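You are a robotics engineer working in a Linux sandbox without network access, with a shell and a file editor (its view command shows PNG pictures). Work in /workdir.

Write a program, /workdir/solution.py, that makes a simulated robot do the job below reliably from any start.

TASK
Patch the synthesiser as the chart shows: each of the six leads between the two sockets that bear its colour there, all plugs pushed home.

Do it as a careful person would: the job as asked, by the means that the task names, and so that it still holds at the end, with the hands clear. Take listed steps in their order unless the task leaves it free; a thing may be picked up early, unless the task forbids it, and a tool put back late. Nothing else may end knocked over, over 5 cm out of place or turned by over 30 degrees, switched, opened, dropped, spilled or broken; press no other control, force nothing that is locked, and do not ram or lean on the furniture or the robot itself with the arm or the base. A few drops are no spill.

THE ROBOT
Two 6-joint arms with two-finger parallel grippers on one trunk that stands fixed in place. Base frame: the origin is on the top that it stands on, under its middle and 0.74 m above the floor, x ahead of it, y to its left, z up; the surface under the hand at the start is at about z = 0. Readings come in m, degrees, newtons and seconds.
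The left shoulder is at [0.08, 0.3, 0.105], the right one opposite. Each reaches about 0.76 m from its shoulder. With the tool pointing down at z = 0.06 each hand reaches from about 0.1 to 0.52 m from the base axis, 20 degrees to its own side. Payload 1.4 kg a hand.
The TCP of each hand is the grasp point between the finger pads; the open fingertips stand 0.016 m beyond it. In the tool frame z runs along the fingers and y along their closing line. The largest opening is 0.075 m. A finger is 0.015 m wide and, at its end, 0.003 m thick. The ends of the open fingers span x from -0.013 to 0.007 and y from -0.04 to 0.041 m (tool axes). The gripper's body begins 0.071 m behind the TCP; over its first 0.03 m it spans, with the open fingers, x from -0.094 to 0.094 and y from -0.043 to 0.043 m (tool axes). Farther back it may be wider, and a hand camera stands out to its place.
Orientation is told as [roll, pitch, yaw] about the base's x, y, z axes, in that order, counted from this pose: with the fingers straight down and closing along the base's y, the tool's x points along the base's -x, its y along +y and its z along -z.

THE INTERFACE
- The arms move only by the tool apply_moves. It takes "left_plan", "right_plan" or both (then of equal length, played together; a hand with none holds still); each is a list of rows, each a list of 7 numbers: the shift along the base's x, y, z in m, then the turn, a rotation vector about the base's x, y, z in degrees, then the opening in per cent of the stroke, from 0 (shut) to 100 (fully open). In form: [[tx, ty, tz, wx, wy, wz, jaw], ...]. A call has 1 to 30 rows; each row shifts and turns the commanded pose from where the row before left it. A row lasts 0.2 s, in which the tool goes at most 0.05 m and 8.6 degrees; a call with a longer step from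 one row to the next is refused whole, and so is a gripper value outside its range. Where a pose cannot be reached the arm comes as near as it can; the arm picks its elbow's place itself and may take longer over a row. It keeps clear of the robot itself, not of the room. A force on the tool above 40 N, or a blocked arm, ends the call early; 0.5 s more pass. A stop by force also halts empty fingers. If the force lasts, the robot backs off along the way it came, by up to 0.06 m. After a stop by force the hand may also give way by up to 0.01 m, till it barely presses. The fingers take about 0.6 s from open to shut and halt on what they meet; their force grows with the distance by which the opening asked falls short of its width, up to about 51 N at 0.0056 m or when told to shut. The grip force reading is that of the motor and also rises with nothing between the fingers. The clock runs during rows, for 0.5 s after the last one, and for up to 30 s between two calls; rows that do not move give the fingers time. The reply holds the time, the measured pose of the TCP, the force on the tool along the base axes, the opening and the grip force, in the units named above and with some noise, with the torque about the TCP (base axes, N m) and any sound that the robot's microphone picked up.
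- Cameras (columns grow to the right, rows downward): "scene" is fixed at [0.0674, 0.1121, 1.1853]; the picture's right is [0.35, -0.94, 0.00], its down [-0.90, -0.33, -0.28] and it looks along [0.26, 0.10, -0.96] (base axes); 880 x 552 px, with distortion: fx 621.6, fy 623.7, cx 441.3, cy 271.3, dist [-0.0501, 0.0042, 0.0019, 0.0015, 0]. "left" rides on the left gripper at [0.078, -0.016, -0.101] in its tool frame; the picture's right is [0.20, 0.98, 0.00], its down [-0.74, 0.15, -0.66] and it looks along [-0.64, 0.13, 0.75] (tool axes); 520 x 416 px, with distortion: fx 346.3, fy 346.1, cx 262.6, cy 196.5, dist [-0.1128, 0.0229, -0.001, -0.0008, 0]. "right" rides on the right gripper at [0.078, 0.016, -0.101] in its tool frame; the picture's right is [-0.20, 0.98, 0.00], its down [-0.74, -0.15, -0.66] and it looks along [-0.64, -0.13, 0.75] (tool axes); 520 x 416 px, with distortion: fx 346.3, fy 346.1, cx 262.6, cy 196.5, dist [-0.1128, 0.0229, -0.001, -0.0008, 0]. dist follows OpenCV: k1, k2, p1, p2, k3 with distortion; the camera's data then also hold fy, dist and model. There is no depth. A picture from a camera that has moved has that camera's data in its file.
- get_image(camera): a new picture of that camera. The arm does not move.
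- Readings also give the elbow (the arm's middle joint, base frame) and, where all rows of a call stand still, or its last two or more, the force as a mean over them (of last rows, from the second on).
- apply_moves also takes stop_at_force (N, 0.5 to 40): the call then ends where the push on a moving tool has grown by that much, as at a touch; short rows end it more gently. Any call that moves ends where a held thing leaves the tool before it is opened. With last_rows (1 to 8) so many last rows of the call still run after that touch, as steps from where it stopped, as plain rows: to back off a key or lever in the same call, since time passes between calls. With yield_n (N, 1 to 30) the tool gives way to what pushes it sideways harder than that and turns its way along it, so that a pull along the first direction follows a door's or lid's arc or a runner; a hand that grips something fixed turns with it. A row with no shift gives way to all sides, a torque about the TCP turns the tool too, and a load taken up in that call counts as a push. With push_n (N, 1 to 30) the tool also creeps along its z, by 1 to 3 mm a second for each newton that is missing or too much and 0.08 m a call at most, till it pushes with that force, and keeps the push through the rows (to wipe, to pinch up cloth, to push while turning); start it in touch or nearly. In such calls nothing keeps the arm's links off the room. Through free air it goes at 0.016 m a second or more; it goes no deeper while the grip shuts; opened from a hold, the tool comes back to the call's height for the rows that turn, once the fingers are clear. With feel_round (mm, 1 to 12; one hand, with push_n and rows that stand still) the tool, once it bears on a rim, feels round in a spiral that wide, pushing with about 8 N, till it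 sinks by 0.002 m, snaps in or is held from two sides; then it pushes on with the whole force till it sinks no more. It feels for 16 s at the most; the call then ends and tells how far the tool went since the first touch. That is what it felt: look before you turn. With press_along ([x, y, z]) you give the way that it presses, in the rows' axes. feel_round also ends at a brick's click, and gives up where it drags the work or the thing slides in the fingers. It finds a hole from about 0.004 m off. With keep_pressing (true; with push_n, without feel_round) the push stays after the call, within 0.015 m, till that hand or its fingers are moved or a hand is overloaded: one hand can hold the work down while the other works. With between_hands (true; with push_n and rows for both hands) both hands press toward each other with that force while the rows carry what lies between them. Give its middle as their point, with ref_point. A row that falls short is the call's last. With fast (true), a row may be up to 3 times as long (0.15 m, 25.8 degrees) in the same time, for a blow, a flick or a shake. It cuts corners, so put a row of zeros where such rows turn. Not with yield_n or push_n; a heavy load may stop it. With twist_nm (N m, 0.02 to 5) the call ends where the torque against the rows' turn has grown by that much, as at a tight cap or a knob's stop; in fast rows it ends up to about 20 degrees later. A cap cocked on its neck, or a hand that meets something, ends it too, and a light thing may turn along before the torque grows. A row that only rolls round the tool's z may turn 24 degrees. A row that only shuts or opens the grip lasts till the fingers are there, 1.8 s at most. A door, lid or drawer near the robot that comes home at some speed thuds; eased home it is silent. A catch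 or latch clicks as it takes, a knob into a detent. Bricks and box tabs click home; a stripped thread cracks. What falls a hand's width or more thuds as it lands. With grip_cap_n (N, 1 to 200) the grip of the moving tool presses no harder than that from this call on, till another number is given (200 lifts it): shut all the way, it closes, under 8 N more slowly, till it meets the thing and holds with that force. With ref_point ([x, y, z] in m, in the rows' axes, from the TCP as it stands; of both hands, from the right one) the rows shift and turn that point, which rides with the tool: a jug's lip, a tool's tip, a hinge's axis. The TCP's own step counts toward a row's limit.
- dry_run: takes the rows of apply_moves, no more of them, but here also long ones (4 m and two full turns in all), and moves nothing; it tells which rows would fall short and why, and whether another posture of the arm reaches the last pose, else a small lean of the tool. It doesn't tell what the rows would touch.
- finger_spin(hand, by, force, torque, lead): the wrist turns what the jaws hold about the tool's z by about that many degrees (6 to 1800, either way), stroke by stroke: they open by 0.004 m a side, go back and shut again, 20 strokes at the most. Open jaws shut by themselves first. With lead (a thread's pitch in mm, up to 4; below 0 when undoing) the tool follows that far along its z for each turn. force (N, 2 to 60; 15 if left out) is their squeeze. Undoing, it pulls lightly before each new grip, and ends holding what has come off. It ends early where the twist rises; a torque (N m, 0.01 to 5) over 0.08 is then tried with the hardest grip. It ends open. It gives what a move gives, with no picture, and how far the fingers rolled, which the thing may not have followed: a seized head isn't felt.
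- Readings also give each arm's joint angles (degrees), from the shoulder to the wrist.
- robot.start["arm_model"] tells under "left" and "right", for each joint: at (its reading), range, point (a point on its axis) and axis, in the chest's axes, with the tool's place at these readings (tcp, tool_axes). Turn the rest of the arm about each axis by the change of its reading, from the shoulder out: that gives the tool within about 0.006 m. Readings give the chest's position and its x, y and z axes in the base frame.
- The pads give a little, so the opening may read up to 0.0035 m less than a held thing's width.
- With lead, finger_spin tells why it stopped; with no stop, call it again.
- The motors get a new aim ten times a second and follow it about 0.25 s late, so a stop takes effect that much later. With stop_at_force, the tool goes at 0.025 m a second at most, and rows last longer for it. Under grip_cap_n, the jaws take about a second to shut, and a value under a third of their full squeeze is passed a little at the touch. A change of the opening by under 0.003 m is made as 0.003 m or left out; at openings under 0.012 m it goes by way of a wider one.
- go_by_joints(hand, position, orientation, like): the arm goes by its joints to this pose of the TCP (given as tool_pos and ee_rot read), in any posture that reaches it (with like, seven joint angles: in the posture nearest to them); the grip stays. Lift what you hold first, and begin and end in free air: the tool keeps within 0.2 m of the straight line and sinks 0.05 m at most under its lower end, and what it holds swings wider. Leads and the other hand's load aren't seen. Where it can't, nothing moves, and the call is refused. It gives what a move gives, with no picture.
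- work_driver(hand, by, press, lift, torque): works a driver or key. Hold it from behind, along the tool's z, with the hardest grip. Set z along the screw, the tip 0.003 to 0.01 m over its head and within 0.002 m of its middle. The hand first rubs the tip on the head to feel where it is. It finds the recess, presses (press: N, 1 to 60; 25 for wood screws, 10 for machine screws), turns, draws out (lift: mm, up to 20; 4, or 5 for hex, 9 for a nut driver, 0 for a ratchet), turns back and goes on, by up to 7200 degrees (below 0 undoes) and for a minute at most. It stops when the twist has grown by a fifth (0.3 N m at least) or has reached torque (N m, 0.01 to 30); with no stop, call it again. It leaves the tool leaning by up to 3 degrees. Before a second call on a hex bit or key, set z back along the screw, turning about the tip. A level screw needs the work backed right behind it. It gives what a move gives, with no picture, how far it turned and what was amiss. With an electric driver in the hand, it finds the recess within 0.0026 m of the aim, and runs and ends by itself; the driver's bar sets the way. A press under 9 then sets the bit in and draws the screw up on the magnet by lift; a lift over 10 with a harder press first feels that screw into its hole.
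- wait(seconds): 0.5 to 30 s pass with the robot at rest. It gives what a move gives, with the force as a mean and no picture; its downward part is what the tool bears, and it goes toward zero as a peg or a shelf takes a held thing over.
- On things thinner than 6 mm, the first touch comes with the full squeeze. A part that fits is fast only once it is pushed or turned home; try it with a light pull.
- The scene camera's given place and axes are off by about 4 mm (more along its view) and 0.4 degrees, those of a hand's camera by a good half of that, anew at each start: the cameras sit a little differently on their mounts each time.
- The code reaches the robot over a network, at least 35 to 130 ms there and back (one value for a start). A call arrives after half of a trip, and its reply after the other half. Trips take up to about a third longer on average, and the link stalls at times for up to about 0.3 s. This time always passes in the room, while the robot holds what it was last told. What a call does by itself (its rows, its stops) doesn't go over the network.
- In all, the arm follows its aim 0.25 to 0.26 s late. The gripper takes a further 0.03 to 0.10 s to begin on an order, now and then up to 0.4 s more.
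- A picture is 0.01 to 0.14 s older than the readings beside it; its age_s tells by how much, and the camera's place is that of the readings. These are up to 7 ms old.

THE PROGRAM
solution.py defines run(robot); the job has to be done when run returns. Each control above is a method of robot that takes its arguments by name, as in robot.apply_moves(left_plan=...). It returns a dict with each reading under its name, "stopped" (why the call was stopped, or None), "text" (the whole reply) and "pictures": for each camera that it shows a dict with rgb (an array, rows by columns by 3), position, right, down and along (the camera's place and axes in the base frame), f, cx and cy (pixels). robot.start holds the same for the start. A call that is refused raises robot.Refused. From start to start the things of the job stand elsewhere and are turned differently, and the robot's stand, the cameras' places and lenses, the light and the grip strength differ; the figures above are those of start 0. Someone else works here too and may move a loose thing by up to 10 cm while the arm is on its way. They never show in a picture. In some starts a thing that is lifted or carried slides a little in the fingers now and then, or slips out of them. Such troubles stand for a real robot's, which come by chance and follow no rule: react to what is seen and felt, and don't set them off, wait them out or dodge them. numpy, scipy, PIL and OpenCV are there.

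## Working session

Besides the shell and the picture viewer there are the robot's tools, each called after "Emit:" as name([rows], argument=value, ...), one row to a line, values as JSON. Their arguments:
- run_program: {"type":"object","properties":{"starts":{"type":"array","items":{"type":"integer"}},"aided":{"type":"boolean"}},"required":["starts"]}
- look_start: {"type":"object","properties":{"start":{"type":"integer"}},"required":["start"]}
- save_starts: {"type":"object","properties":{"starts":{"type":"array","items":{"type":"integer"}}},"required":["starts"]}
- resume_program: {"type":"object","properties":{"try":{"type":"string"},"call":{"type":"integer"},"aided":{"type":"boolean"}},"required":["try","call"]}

Start 0 reads:
time: 0.0
left_tool_pos: [0.3992, 0.2964, 0.1021]
left_ee_rot: [-0.3, 0.6, 0.0]
left_ft_force: [-1.2, -0.3, -0.2]
left_ft_torque: [-0.02, -0.05, 0.01]
left_grip_width: 0.075
left_grip_force: 0.1
left_joint angles: [0.4, 25.5, 0.0, 78.6, 76.5, 89.7, 0.4]
left_elbow: [0.1941, 0.2989, 0.3427]
right_tool_pos: [0.3998, -0.2961, 0.1245]
right_ee_rot: [0.4, 0.0, 0.0]
right_ft_force: [-0.1, 0.9, -1.3]
right_ft_torque: [0.02, -0.03, 0.01]
right_grip_width: 0.075
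right_grip_force: 0.1
right_joint angles: [0.4, 25.3, 0.0, 73.7, 81.1, 89.6, 0.4]
right_elbow: [0.193, -0.2991, 0.344]
chest position: [-0.0, 0.0, 0.1049]
chest axes: [[1.0, 0.0, 0.0], [0.0, 1.0, 0.0], [0.0, 0.0, 1.0]]
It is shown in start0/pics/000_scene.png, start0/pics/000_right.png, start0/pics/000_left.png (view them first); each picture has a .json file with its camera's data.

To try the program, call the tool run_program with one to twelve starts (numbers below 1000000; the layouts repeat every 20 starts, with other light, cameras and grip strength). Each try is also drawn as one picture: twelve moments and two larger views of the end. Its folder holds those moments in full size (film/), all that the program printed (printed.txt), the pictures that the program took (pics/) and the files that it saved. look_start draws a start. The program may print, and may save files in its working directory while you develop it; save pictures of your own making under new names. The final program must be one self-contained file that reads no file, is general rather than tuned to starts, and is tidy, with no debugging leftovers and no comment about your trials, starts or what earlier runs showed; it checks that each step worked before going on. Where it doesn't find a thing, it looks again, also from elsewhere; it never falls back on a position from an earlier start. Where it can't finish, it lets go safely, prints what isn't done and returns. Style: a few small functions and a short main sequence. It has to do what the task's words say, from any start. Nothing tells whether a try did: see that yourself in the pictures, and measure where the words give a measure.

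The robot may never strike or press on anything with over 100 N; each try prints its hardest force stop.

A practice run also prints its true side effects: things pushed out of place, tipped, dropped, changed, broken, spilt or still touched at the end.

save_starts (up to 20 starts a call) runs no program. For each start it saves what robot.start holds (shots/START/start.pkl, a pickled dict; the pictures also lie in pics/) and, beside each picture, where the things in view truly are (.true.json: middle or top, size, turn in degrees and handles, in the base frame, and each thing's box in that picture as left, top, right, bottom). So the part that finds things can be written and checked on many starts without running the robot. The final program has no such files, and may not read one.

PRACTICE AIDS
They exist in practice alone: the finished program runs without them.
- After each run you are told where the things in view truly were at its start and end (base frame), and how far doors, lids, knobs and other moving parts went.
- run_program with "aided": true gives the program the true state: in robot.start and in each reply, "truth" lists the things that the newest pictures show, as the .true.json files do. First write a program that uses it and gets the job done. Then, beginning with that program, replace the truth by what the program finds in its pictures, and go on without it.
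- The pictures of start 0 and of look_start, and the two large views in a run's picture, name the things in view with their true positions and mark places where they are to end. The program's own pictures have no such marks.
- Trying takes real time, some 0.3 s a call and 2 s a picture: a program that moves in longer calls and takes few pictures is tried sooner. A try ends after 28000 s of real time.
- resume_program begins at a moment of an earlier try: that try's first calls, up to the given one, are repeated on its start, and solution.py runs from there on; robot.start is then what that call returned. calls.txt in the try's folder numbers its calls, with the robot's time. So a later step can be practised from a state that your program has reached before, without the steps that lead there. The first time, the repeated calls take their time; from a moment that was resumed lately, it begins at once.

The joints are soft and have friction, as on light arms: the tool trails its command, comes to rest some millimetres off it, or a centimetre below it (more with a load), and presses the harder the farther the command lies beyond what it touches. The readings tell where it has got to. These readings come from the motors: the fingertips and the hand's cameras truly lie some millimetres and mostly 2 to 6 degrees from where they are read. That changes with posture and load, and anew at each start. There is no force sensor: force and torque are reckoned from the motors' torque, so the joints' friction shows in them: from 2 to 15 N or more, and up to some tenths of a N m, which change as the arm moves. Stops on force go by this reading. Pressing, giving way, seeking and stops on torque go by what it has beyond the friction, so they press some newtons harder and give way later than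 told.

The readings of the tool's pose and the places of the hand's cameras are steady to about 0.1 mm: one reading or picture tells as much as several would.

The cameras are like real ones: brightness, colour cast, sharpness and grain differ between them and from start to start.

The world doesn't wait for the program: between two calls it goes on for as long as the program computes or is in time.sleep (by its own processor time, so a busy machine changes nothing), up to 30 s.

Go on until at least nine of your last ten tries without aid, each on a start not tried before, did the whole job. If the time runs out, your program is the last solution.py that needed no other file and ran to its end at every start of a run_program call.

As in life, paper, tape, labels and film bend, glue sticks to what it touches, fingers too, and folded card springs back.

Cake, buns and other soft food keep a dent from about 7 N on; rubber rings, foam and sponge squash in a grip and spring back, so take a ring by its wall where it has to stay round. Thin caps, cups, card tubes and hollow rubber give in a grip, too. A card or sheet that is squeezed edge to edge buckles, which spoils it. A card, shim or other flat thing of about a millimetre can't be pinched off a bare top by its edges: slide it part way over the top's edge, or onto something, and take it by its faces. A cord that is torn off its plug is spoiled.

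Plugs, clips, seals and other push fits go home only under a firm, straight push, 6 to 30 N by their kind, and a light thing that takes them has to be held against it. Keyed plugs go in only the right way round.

```bash
cd /workdir; ls -laR . | head -50; cat start0/pics/*.json; nproc; free -g; python3 -c "import cv2, scipy, numpy, sys; print(cv2.__version__, scipy.__version__, numpy.__version__, sys.version)"
```

```text
.:
total 16
drwxr-xr-x  4 agent agent 4096 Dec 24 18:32 .
drwxr-xr-x 22 root  root  4096 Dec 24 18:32 ..
drwxr-xr-x  2 agent agent 4096 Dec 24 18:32 pics
drwxr-xr-x  3 agent agent 4096 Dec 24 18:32 start0

./pics:
total 8
drwxr-xr-x 2 agent agent 4096 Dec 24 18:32 .
drwxr-xr-x 4 agent agent 4096 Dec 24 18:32 ..

./start0:
total 12
drwxr-xr-x 3 agent agent 4096 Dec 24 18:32 .
drwxr-xr-x 4 agent agent 4096 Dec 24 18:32 ..
drwxr-xr-x 2 agent agent 4096 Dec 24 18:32 pics

./start0/pics:
total 1260
drwxr-xr-x 2 agent agent   4096 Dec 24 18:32 .
drwxr-xr-x 3 agent agent   4096 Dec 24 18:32 ..
-rw-r--r-- 1 agent agent    276 Jan  1  1970 000_left.json
-rw-r--r-- 1 agent agent 337485 Jan  1  1970 000_left.png
-rw-r--r-- 1 agent agent    277 Jan  1  1970 000_right.json
-rw-r--r-- 1 agent agent 274014 Jan  1  1970 000_right.png
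-rw-r--r-- 1 agent agent    275 Jan  1  1970 000_scene.json
-rw-r--r-- 1 agent agent 652466 Jan  1  1970 000_scene.png
{"position": [0.3214, 0.2804, 0.2041], "right": [-0.2029, 0.9792, -0.0034], "down": [0.7462, 0.157, 0.647], "along": [0.6341, 0.1288, -0.7625], "f": 346.3, "cx": 262.6, "cy": 196.5, "fy": 346.1, "dist": [-0.1128, 0.0229, -0.001, -0.0008, 0], "model": "radial", "age_s": 0.086}{"position": [0.3225, -0.2809, 0.2256], "right": [0.2038, 0.979, 0.0073], "down": [0.739, -0.1586, 0.6548], "along": [0.6421, -0.1281, -0.7558], "f": 346.3, "cx": 262.6, "cy": 196.5, "fy": 346.1, "dist": [-0.1128, 0.0229, -0.001, -0.0008, 0], "model": "radial", "age_s": 0.119}{"position": [0.0674, 0.1121, 1.1853], "right": [0.3475, -0.9377, 0.0], "down": [-0.8996, -0.3334, -0.2819], "along": [0.2643, 0.098, -0.9594], "f": 621.6, "cx": 441.3, "cy": 271.3, "fy": 623.7, "dist": [-0.0501, 0.0042, 0.0019, 0.0015, 0], "model": "radial", "age_s": 0.102}2
               total        used        free      shared  buff/cache   available
Mem:               3           0           3           0           0           3
Swap:              0           0           0
4.12.0 1.16.1 2.3.5 3.13.15 (main, Aug  5 2026, 12:25:43) [GCC 15.3.0]
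```

View /workdir/start0/pics/000_scene.png

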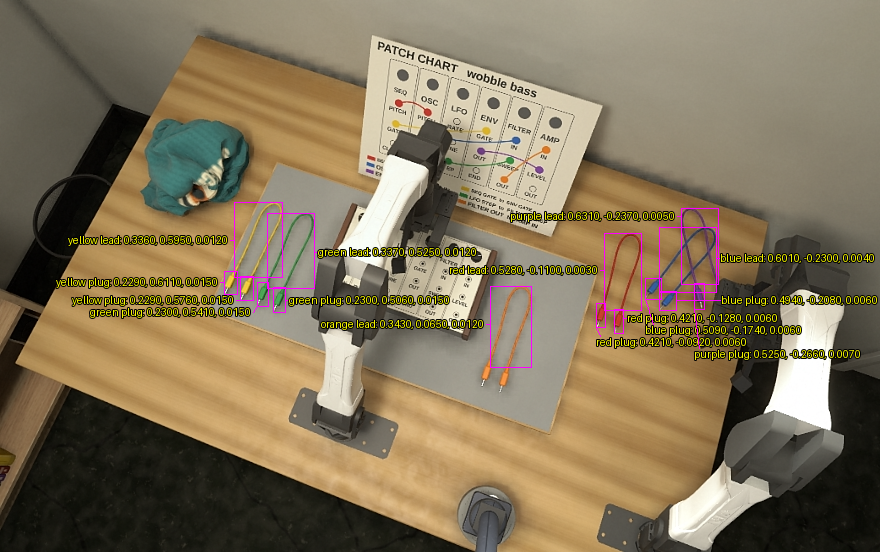

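View /workdir/start0/pics/000_right.png

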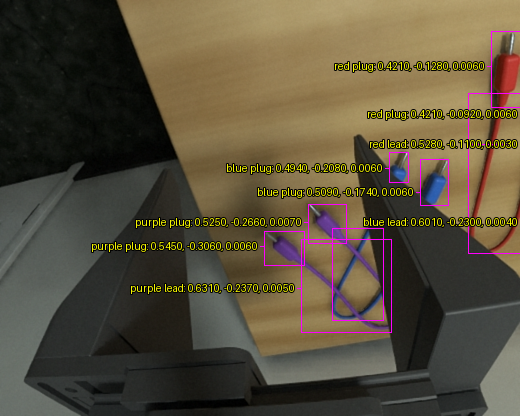

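View /workdir/start0/pics/000_left.png

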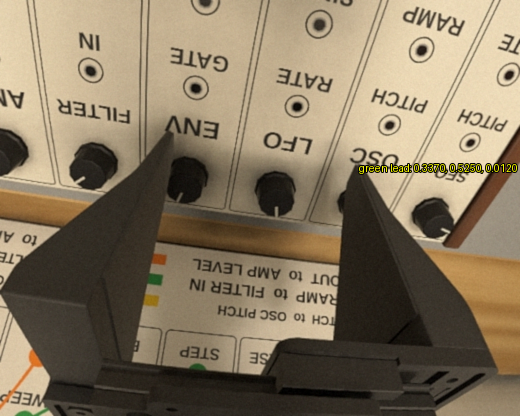

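Emit:
save_starts(starts=[0,1,2,3,4,5,6,7,8,9,10,11,12,13,14,15,16,17,18,19])

```text
shots/0: start.pkl, pics/000_scene.true.json, pics/000_right.true.json, pics/000_left.true.json
shots/1: start.pkl, pics/000_scene.true.json, pics/000_right.true.json, pics/000_left.true.json
shots/2: start.pkl, pics/000_scene.true.json, pics/000_right.true.json, pics/000_left.true.json
shots/3: start.pkl, pics/000_scene.true.json, pics/000_right.true.json, pics/000_left.true.json
shots/4: start.pkl, pics/000_scene.true.json, pics/000_right.true.json, pics/000_left.true.json
shots/5: start.pkl, pics/000_scene.true.json, pics/000_right.true.json, pics/000_left.true.json
shots/6: start.pkl, pics/000_scene.true.json, pics/000_right.true.json, pics/000_left.true.json
shots/7: start.pkl, pics/000_scene.true.json, pics/000_right.true.json, pics/000_left.true.json
shots/8: start.pkl, pics/000_scene.true.json, pics/000_right.true.json, pics/000_left.true.json
shots/9: start.pkl, pics/000_scene.true.json, pics/000_right.true.json, pics/000_left.true.json
shots/10: start.pkl, pics/000_scene.true.json, pics/000_right.true.json, pics/000_left.true.json
shots/11: start.pkl, pics/000_scene.true.json, pics/000_right.true.json, pics/000_left.true.json
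shots/12: start.pkl, pics/000_scene.true.json, pics/000_right.true.json, pics/000_left.true.json
shots/13: start.pkl, pics/000_scene.true.json, pics/000_right.true.json, pics/000_left.true.json
shots/14: start.pkl, pics/000_scene.true.json, pics/000_right.true.json, pics/000_left.true.json
shots/15: start.pkl, pics/000_scene.true.json, pics/000_right.true.json, pics/000_left.true.json
shots/16: start.pkl, pics/000_scene.true.json, pics/000_right.true.json, pics/000_left.true.json
shots/17: start.pkl, pics/000_scene.true.json, pics/000_right.true.json, pics/000_left.true.json
shots/18: start.pkl, pics/000_scene.true.json, pics/000_right.true.json, pics/000_left.true.json
shots/19: start.pkl, pics/000_scene.true.json, pics/000_right.true.json, pics/000_left.true.json
```

```bash
cd /workdir; ls -R shots/0; cat shots/0/pics/000_scene.true.json; echo; python3 -c "
import pickle
d=pickle.load(open('shots/0/start.pkl','rb'))
for k,v in d.items():
    if k=='pictures':
        for c,p in v.items(): print(c,{a:(b if a!='rgb' else b.shape) for a,b in p.items()})
    else: print(k,':',v)
"
```

```text
shots/0:
pics
start.pkl

shots/0/pics:
000_left.json
000_left.png
000_left.true.json
000_right.json
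000_right.png
000_right.true.json
000_scene.json
000_scene.png
000_scene.true.json
{"time_s": 0.0, "things": [{"name": "red lead", "centre": [0.528, -0.11, 0.003], "corners": [[0.444, -0.092, 0.006], [0.444, -0.128, 0.006], [0.6, -0.122, 0.002], [0.6, -0.098, 0.002]], "top_z": 0.006, "box": [604, 233, 641, 310]}, {"name": "red plug", "centre": [0.421, -0.092, 0.006], "size": [0.012, 0.012, 0.05], "yaw": 90.0, "tilt": 90, "foot_top_z": [0.0, 0.012], "box": [596, 303, 605, 327]}, {"name": "red plug", "centre": [0.421, -0.128, 0.006], "size": [0.012, 0.012, 0.05], "yaw": 90.0, "tilt": 90, "foot_top_z": [0.0, 0.012], "box": [614, 309, 623, 333]}, {"name": "yellow lead", "centre": [0.336, 0.595, 0.012], "corners": [[0.252, 0.611, 0.015], [0.252, 0.576, 0.015], [0.408, 0.583, 0.011], [0.407, 0.608, 0.011]], "top_z": 0.015, "box": [234, 202, 282, 277]}, {"name": "yellow plug", "centre": [0.229, 0.611, 0.015], "size": [0.012, 0.012, 0.05], "yaw": 91.0, "tilt": 90, "foot_top_z": [0.009, 0.021], "box": [224, 271, 237, 294]}, {"name": "yellow plug", "centre": [0.229, 0.576, 0.015], "size": [0.012, 0.012, 0.05], "yaw": 91.0, "tilt": 90, "foot_top_z": [0.009, 0.021], "box": [240, 276, 253, 300]}, {"name": "blue lead", "centre": [0.601, -0.23, 0.004], "corners": [[0.515, -0.216, 0.006], [0.662, -0.269, 0.002], [0.672, -0.246, 0.003], [0.53, -0.182, 0.006]], "top_z": 0.006, "box": [659, 227, 716, 292]}, {"name": "blue plug", "centre": [0.509, -0.174, 0.006], "size": [0.012, 0.012, 0.05], "yaw": 70.0, "tilt": 90, "foot_top_z": [0.0, 0.012], "box": [645, 278, 661, 299]}, {"name": "blue plug", "centre": [0.494, -0.208, 0.006], "size": [0.012, 0.012, 0.05], "yaw": 68.0, "tilt": 90, "foot_top_z": [0.0, 0.012], "box": [659, 291, 676, 310]}, {"name": "green lead", "centre": [0.337, 0.525, 0.012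], "corners": [[0.253, 0.541, 0.015], [0.253, 0.506, 0.015], [0.409, 0.513, 0.011], [0.408, 0.538, 0.011]], "top_z": 0.015, "box": [267, 213, 314, 288]}, {"name": "green plug", "centre": [0.23, 0.541, 0.015], "size": [0.012, 0.012, 0.05], "yaw": 91.0, "tilt": 90, "foot_top_z": [0.009, 0.021], "box": [257, 282, 268, 306]}, {"name": "green plug", "centre": [0.23, 0.506, 0.015], "size": [0.012, 0.012, 0.05], "yaw": 91.0, "tilt": 90, "foot_top_z": [0.009, 0.021], "box": [273, 287, 285, 312]}, {"name": "purple lead", "centre": [0.631, -0.237, 0.005], "corners": [[0.546, -0.255, 0.007], [0.565, -0.294, 0.006], [0.701, -0.218, 0.005], [0.69, -0.196, 0.002]], "top_z": 0.007, "box": [681, 208, 718, 284]}, {"name": "purple plug", "centre": [0.525, -0.266, 0.007], "size": [0.012, 0.012, 0.05], "yaw": 118.0, "tilt": 87, "foot_top_z": [-0.001, 0.014], "box": [694, 283, 704, 309]}, {"name": "purple plug", "centre": [0.545, -0.306, 0.006], "size": [0.012, 0.012, 0.05], "yaw": 121.0, "tilt": 89, "foot_top_z": [0.0, 0.013]}, {"name": "orange lead", "centre": [0.343, 0.065, 0.012], "corners": [[0.259, 0.081, 0.015], [0.259, 0.046, 0.015], [0.415, 0.053, 0.011], [0.414, 0.078, 0.011]], "top_z": 0.015, "box": [490, 286, 531, 367]}]}
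stopped : None
text : time: 0.0
left_tool_pos: [0.3992, 0.2964, 0.1021]
left_ee_rot: [-0.3, 0.6, 0.0]
left_ft_force: [-1.2, -0.3, -0.2]
left_ft_torque: [-0.02, -0.05, 0.01]
left_grip_width: 0.075
left_grip_force: 0.1
left_joint angles: [0.4, 25.5, 0.0, 78.6, 76.5, 89.7, 0.4]
left_elbow: [0.1941, 0.2989, 0.3427]
right_tool_pos: [0.3998, -0.2961, 0.1245]
right_ee_rot: [0.4, 0.0, 0.0]
right_ft_force: [-0.1, 0.9, -1.3]
right_ft_torque: [0.02, -0.03, 0.01]
right_grip_width: 0.075
right_grip_force: 0.1
right_joint angles: [0.4, 25.3, 0.0, 73.7, 81.1, 89.6, 0.4]
right_elbow: [0.193, -0.2991, 0.344]
chest position: [-0.0, 0.0, 0.1049]
chest axes: [[1.0, 0.0, 0.0], [0.0, 1.0, 0.0], [0.0, 0.0, 1.0]]
time : 0.0
left_tool_pos : [0.3992, 0.2964, 0.1021]
left_ee_rot : [-0.3, 0.6, 0.0]
left_ft_force : [-1.2, -0.3, -0.2]
left_ft_torque : [-0.02, -0.05, 0.01]
left_grip_width : 0.075
left_grip_force : 0.1
left_joint angles : [0.4, 25.5, 0.0, 78.6, 76.5, 89.7, 0.4]
left_elbow : [0.1941, 0.2989, 0.3427]
right_tool_pos : [0.3998, -0.2961, 0.1245]
right_ee_rot : [0.4, 0.0, 0.0]
right_ft_force : [-0.1, 0.9, -1.3]
right_ft_torque : [0.02, -0.03, 0.01]
right_grip_width : 0.075
right_grip_force : 0.1
right_joint angles : [0.4, 25.3, 0.0, 73.7, 81.1, 89.6, 0.4]
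right_elbow : [0.193, -0.2991, 0.344]
chest position : [-0.0, 0.0, 0.1049]
chest axes : [[1.0, 0.0, 0.0], [0.0, 1.0, 0.0], [0.0, 0.0, 1.0]]
scene {'position': array([0.0674, 0.1121, 1.1853]), 'right': array([ 0.3475, -0.9377,  0.    ]), 'down': array([-0.8996, -0.3334, -0.2819]), 'along': array([ 0.2643,  0.098 , -0.9594]), 'f': 621.6, 'cx': 441.3, 'cy': 271.3, 'fy': 623.7, 'dist': array([-0.0501,  0.0042,  0.0019,  0.0015,  0.    ]), 'model': 'radial', 'age_s': 0.102, 'rgb': (552, 880, 3)}
right {'position': array([ 0.3225, -0.2809,  0.2256]), 'right': array([0.2038, 0.979 , 0.0073]), 'down': array([ 0.739 , -0.1586,  0.6548]), 'along': array([ 0.6421, -0.1281, -0.7558]), 'f': 346.3, 'cx': 262.6, 'cy': 196.5, 'fy': 346.1, 'dist': array([-0.1128,  0.0229, -0.001 , -0.0008,  0.    ]), 'model': 'radial', 'age_s': 0.119, 'rgb': (416, 520, 3)}
left {'position': array([0.3214, 0.2804, 0.2041]), 'right': array([-0.2029,  0.9792, -0.0034]), 'down': array([0.7462, 0.157 , 0.647 ]), 'along': array([ 0.6341,  0.1288, -0.7625]), 'f': 346.3, 'cx': 262.6, 'cy': 196.5, 'fy': 346.1, 'dist': array([-0.1128,  0.0229, -0.001 , -0.0008,  0.    ]), 'model': 'radial', 'age_s': 0.086, 'rgb': (416, 520, 3)}
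arm_model : {'left': {'at': [0.4, 25.49, 0.0, 78.62, 76.53, 89.66, 0.41], 'range': [[-148.0, 173.0], [-88.0, 118.0], [0.0, 0.0], [2.0, 175.0], [-88.0, 88.0], [2.0, 178.0], [-118.0, 118.0]], 'point': [[0.06, 0.3, -0.0409], [0.08, 0.2998, 0.0], [0.08, 0.2998, 0.0], [0.1936, 0.299, 0.2383], [0.4459, 0.2973, 0.2368], [0.4845, 0.297, 0.1623], [0.4446, 0.2971, 0.1275]], 'axis': [[0.0, 0.0, -1.0], [0.007, 1.0, 0.0], [0.0, 0.0, 0.0], [0.007, 1.0, 0.0], [0.007, 1.0, 0.0], [0.9999, -0.007, -0.0112], [0.0113, 0.0059, 0.9999]], 'slides': [False, False, False, False, False, False, False], 'tcp': [0.3992, 0.2963, -0.003], 'tool_axes': [[-0.9999, -0.0001, 0.0113], [-0.0002, 1.0, -0.0059], [-0.0113, -0.0059, -0.9999]]}, 'right': {'at': [0.41, 25.27, 0.0, 73.72, 81.05, 89.56, 0.44], 'range': [[-148.0, 173.0], [-88.0, 118.0], [0.0, 0.0], [2.0, 175.0], [-88.0, 88.0], [2.0, 178.0], [-118.0, 118.0]], 'point': [[0.06, -0.3, -0.0409], [0.08, -0.2998, 0.0], [0.08, -0.2998, 0.0], [0.1927, -0.299, 0.2388], [0.444, -0.2972, 0.2598], [0.4835, -0.297, 0.1857], [0.444, -0.297, 0.1505]], 'axis': [[0.0, 0.0, 1.0], [-0.0071, 1.0, 0.0], [0.0, 0.0, 0.0], [-0.0071, 1.0, 0.0], [-0.0071, 1.0, 0.0], [-1.0, -0.0071, 0.0007], [-0.0008, 0.0076, -1.0]], 'slides': [False, False, False, False, False, False, False], 'tcp': [0.3999, -0.296, 0.0195], 'tool_axes': [[-1.0, 0.0006, 0.0008], [0.0006, 1.0, 0.0076], [-0.0008, 0.0076, -1.0]]}}
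```

```bash
cd /workdir; mkdir -p tmp; cat > tools.py <<'E'
import pickle, json, numpy as np, cv2
def load(s): return pickle.load(open(f'/workdir/shots/{s}/start.pkl','rb'))
def save(name, rgb): cv2.imwrite(f'/workdir/tmp/{name}.png', np.ascontiguousarray(rgb[...,::-1]))
def grid(ims, cols):
    h=max(i.shape[0] for i in ims); w=max(i.shape[1] for i in ims)
    rows=(len(ims)+cols-1)//cols
    out=np.zeros((rows*h,cols*w,3),np.uint8)
    for k,i in enumerate(ims):
        if i.ndim==2: i=np.dstack([i]*3)
        out[k//cols*h:k//cols*h+i.shape[0], k%cols*w:k%cols*w+i.shape[1]]=i
    return out
E
python3 -c "
from tools import *
for g in range(5):
    ims=[]
    for s in range(4*g,4*g+4):
        d=load(s); im=d['scene']['rgb'].copy(); cv2.putText(im,str(s),(10,30),0,1,(255,0,0),2); ims.append(im)
    save(f'g{g}',grid(ims,2))
for s in range(20):
    d=load(s); print(s,d['scene']['position'],d['scene']['along'],d['scene']['f'],d['scene']['rgb'].shape,d['left_tool_pos'],d['right_tool_pos'], d['left']['f'])
"
```

```text
Traceback (most recent call last):
  File "<string>", line 6, in <module>
    d=load(s); im=d['scene']['rgb'].copy(); cv2.putText(im,str(s),(10,30),0,1,(255,0,0),2); ims.append(im)
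                  ~^^^^^^^^^
KeyError: 'scene'
```

View /workdir/tmp/g0.png

```text
The path /workdir/tmp/g0.png does not exist. Please provide a valid path.
```

View /workdir/tmp/g1.png

```text
The path /workdir/tmp/g1.png does not exist. Please provide a valid path.
```

```bash
cd /workdir; python3 -c "
from tools import *
for g in range(5):
    ims=[]
    for s in range(4*g,4*g+4):
        d=load(s); im=d['pictures']['scene']['rgb'].copy(); cv2.putText(im,str(s),(10,30),0,1,(255,0,0),2); ims.append(im)
    save(f'g{g}',grid(ims,2))
for s in range(20):
    d=load(s); p=d['pictures']; print(s,p['scene']['position'],p['scene']['along'],p['scene']['f'],p['scene']['rgb'].shape,d['left_tool_pos'],d['right_tool_pos'], p['left']['f'], d['chest position'])
"
```

```text
0 [0.0674 0.1121 1.1853] [ 0.2643  0.098  -0.9594] 621.6 (552, 880, 3) [0.3992, 0.2964, 0.1021] [0.3998, -0.2961, 0.1245] 346.3 [-0.0, 0.0, 0.1049]
1 [-0.3684 -0.6565  0.5887] [ 0.6271  0.644  -0.4383] 639.0 (552, 880, 3) [0.3983, 0.2963, 0.1128] [0.3991, -0.2965, 0.1187] 346.3 [0.0001, 0.0001, 0.1051]
2 [-0.3863  0.8288  0.5264] [ 0.6793 -0.5989 -0.4242] 708.1 (552, 880, 3) [0.3991, 0.2959, 0.1085] [0.3982, -0.2967, 0.1267] 346.3 [-0.0001, 0.0001, 0.1049]
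3 [-0.6735 -0.8942  0.6873] [ 0.6686  0.6427 -0.3741] 708.1 (552, 880, 3) [0.2959, 0.4273, 0.1117] [0.3996, -0.2959, 0.1193] 346.3 [0.0001, 0.0001, 0.1049]
4 [-0.121  -0.6376  0.8895] [ 0.3615  0.5634 -0.7429] 618.5 (552, 880, 3) [0.2968, 0.4258, 0.1056] [0.4002, -0.2961, 0.116] 346.3 [0.0001, 0.0, 0.105]
5 [-0.1172  0.9716  0.3468] [ 0.4858 -0.8302 -0.2736] 708.1 (552, 880, 3) [0.3971, 0.2967, 0.1127] [0.399, -0.2968, 0.1187] 346.3 [-0.0001, -0.0, 0.1049]
6 [-0.0501  1.4186  0.6185] [ 0.2769 -0.8796 -0.3867] 708.1 (552, 880, 3) [0.3977, 0.2963, 0.1117] [0.3991, -0.2972, 0.1186] 346.3 [0.0, -0.0001, 0.1051]
7 [0.0032 0.8912 0.46  ] [ 0.2723 -0.8653 -0.4208] 708.1 (552, 880, 3) [0.3985, 0.2966, 0.1123] [0.3989, -0.2961, 0.119] 346.3 [0.0001, 0.0, 0.1049]
8 [-0.4178 -0.6448  0.6121] [ 0.6644  0.6167 -0.4221] 643.3 (552, 880, 3) [0.3981, 0.2959, 0.1026] [0.4002, -0.2967, 0.1166] 346.3 [0.0002, 0.0001, 0.1052]
9 [-0.0493  1.0811  0.4607] [ 0.3037 -0.8536 -0.4233] 707.1 (552, 880, 3) [0.3968, 0.2969, 0.1122] [0.3985, -0.2963, 0.1188] 346.3 [-0.0001, -0.0001, 0.105]
10 [-0.3904  0.8132  0.4598] [ 0.6783 -0.6339 -0.3716] 708.1 (552, 880, 3) [0.3971, 0.2962, 0.1255] [0.3955, -0.296, 0.1261] 346.3 [0.0, -0.0001, 0.1051]
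11 [-0.0622  0.9553  0.5028] [ 0.339  -0.8271 -0.4484] 646.0 (552, 880, 3) [0.3954, 0.2966, 0.1124] [0.3988, -0.2962, 0.119] 346.3 [0.0002, -0.0001, 0.105]
12 [-1.0921 -1.6068  0.8694] [ 0.6034  0.7304 -0.32  ] 708.1 (552, 880, 3) [0.3979, 0.2958, 0.1224] [0.3976, -0.2971, 0.1259] 346.3 [-0.0, 0.0001, 0.105]
13 [-0.6426 -1.2164  0.8014] [ 0.5229  0.7703 -0.365 ] 708.1 (552, 880, 3) [0.3987, 0.2972, 0.1051] [0.399, -0.2963, 0.1189] 346.3 [-0.0, 0.0001, 0.105]
14 [-0.257   0.8869  0.4073] [ 0.5587 -0.7589 -0.3346] 708.1 (552, 880, 3) [0.3978, 0.2968, 0.11] [0.4004, -0.2969, 0.1167] 346.3 [0.0002, -0.0001, 0.105]
15 [-0.1043  0.9554  0.3748] [ 0.4752 -0.823  -0.3111] 708.1 (552, 880, 3) [0.3982, 0.2963, 0.1119] [0.3987, -0.2965, 0.1187] 346.3 [-0.0, -0.0002, 0.105]
16 [ 0.0214 -0.9153  0.4673] [ 0.3625  0.8507 -0.3806] 708.1 (552, 880, 3) [0.3979, 0.2966, 0.1121] [0.3994, -0.2966, 0.1189] 346.3 [0.0001, 0.0001, 0.1048]
17 [-0.0984  1.3149  0.5358] [ 0.309  -0.8851 -0.3479] 708.1 (552, 880, 3) [0.3979, 0.2962, 0.1111] [0.3985, -0.2967, 0.1171] 346.3 [-0.0, 0.0001, 0.105]
18 [-0.009   1.0301  0.4087] [ 0.3043 -0.8905 -0.3382] 708.1 (552, 880, 3) [0.3984, 0.2962, 0.1184] [0.3952, -0.2967, 0.125] 346.3 [-0.0, 0.0002, 0.105]
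19 [-0.0273 -0.8989  0.414 ] [ 0.3807  0.8619 -0.3351] 708.1 (552, 880, 3) [0.3985, 0.297, 0.1118] [0.3984, -0.2963, 0.1182] 346.3 [-0.0, 0.0001, 0.105]
```

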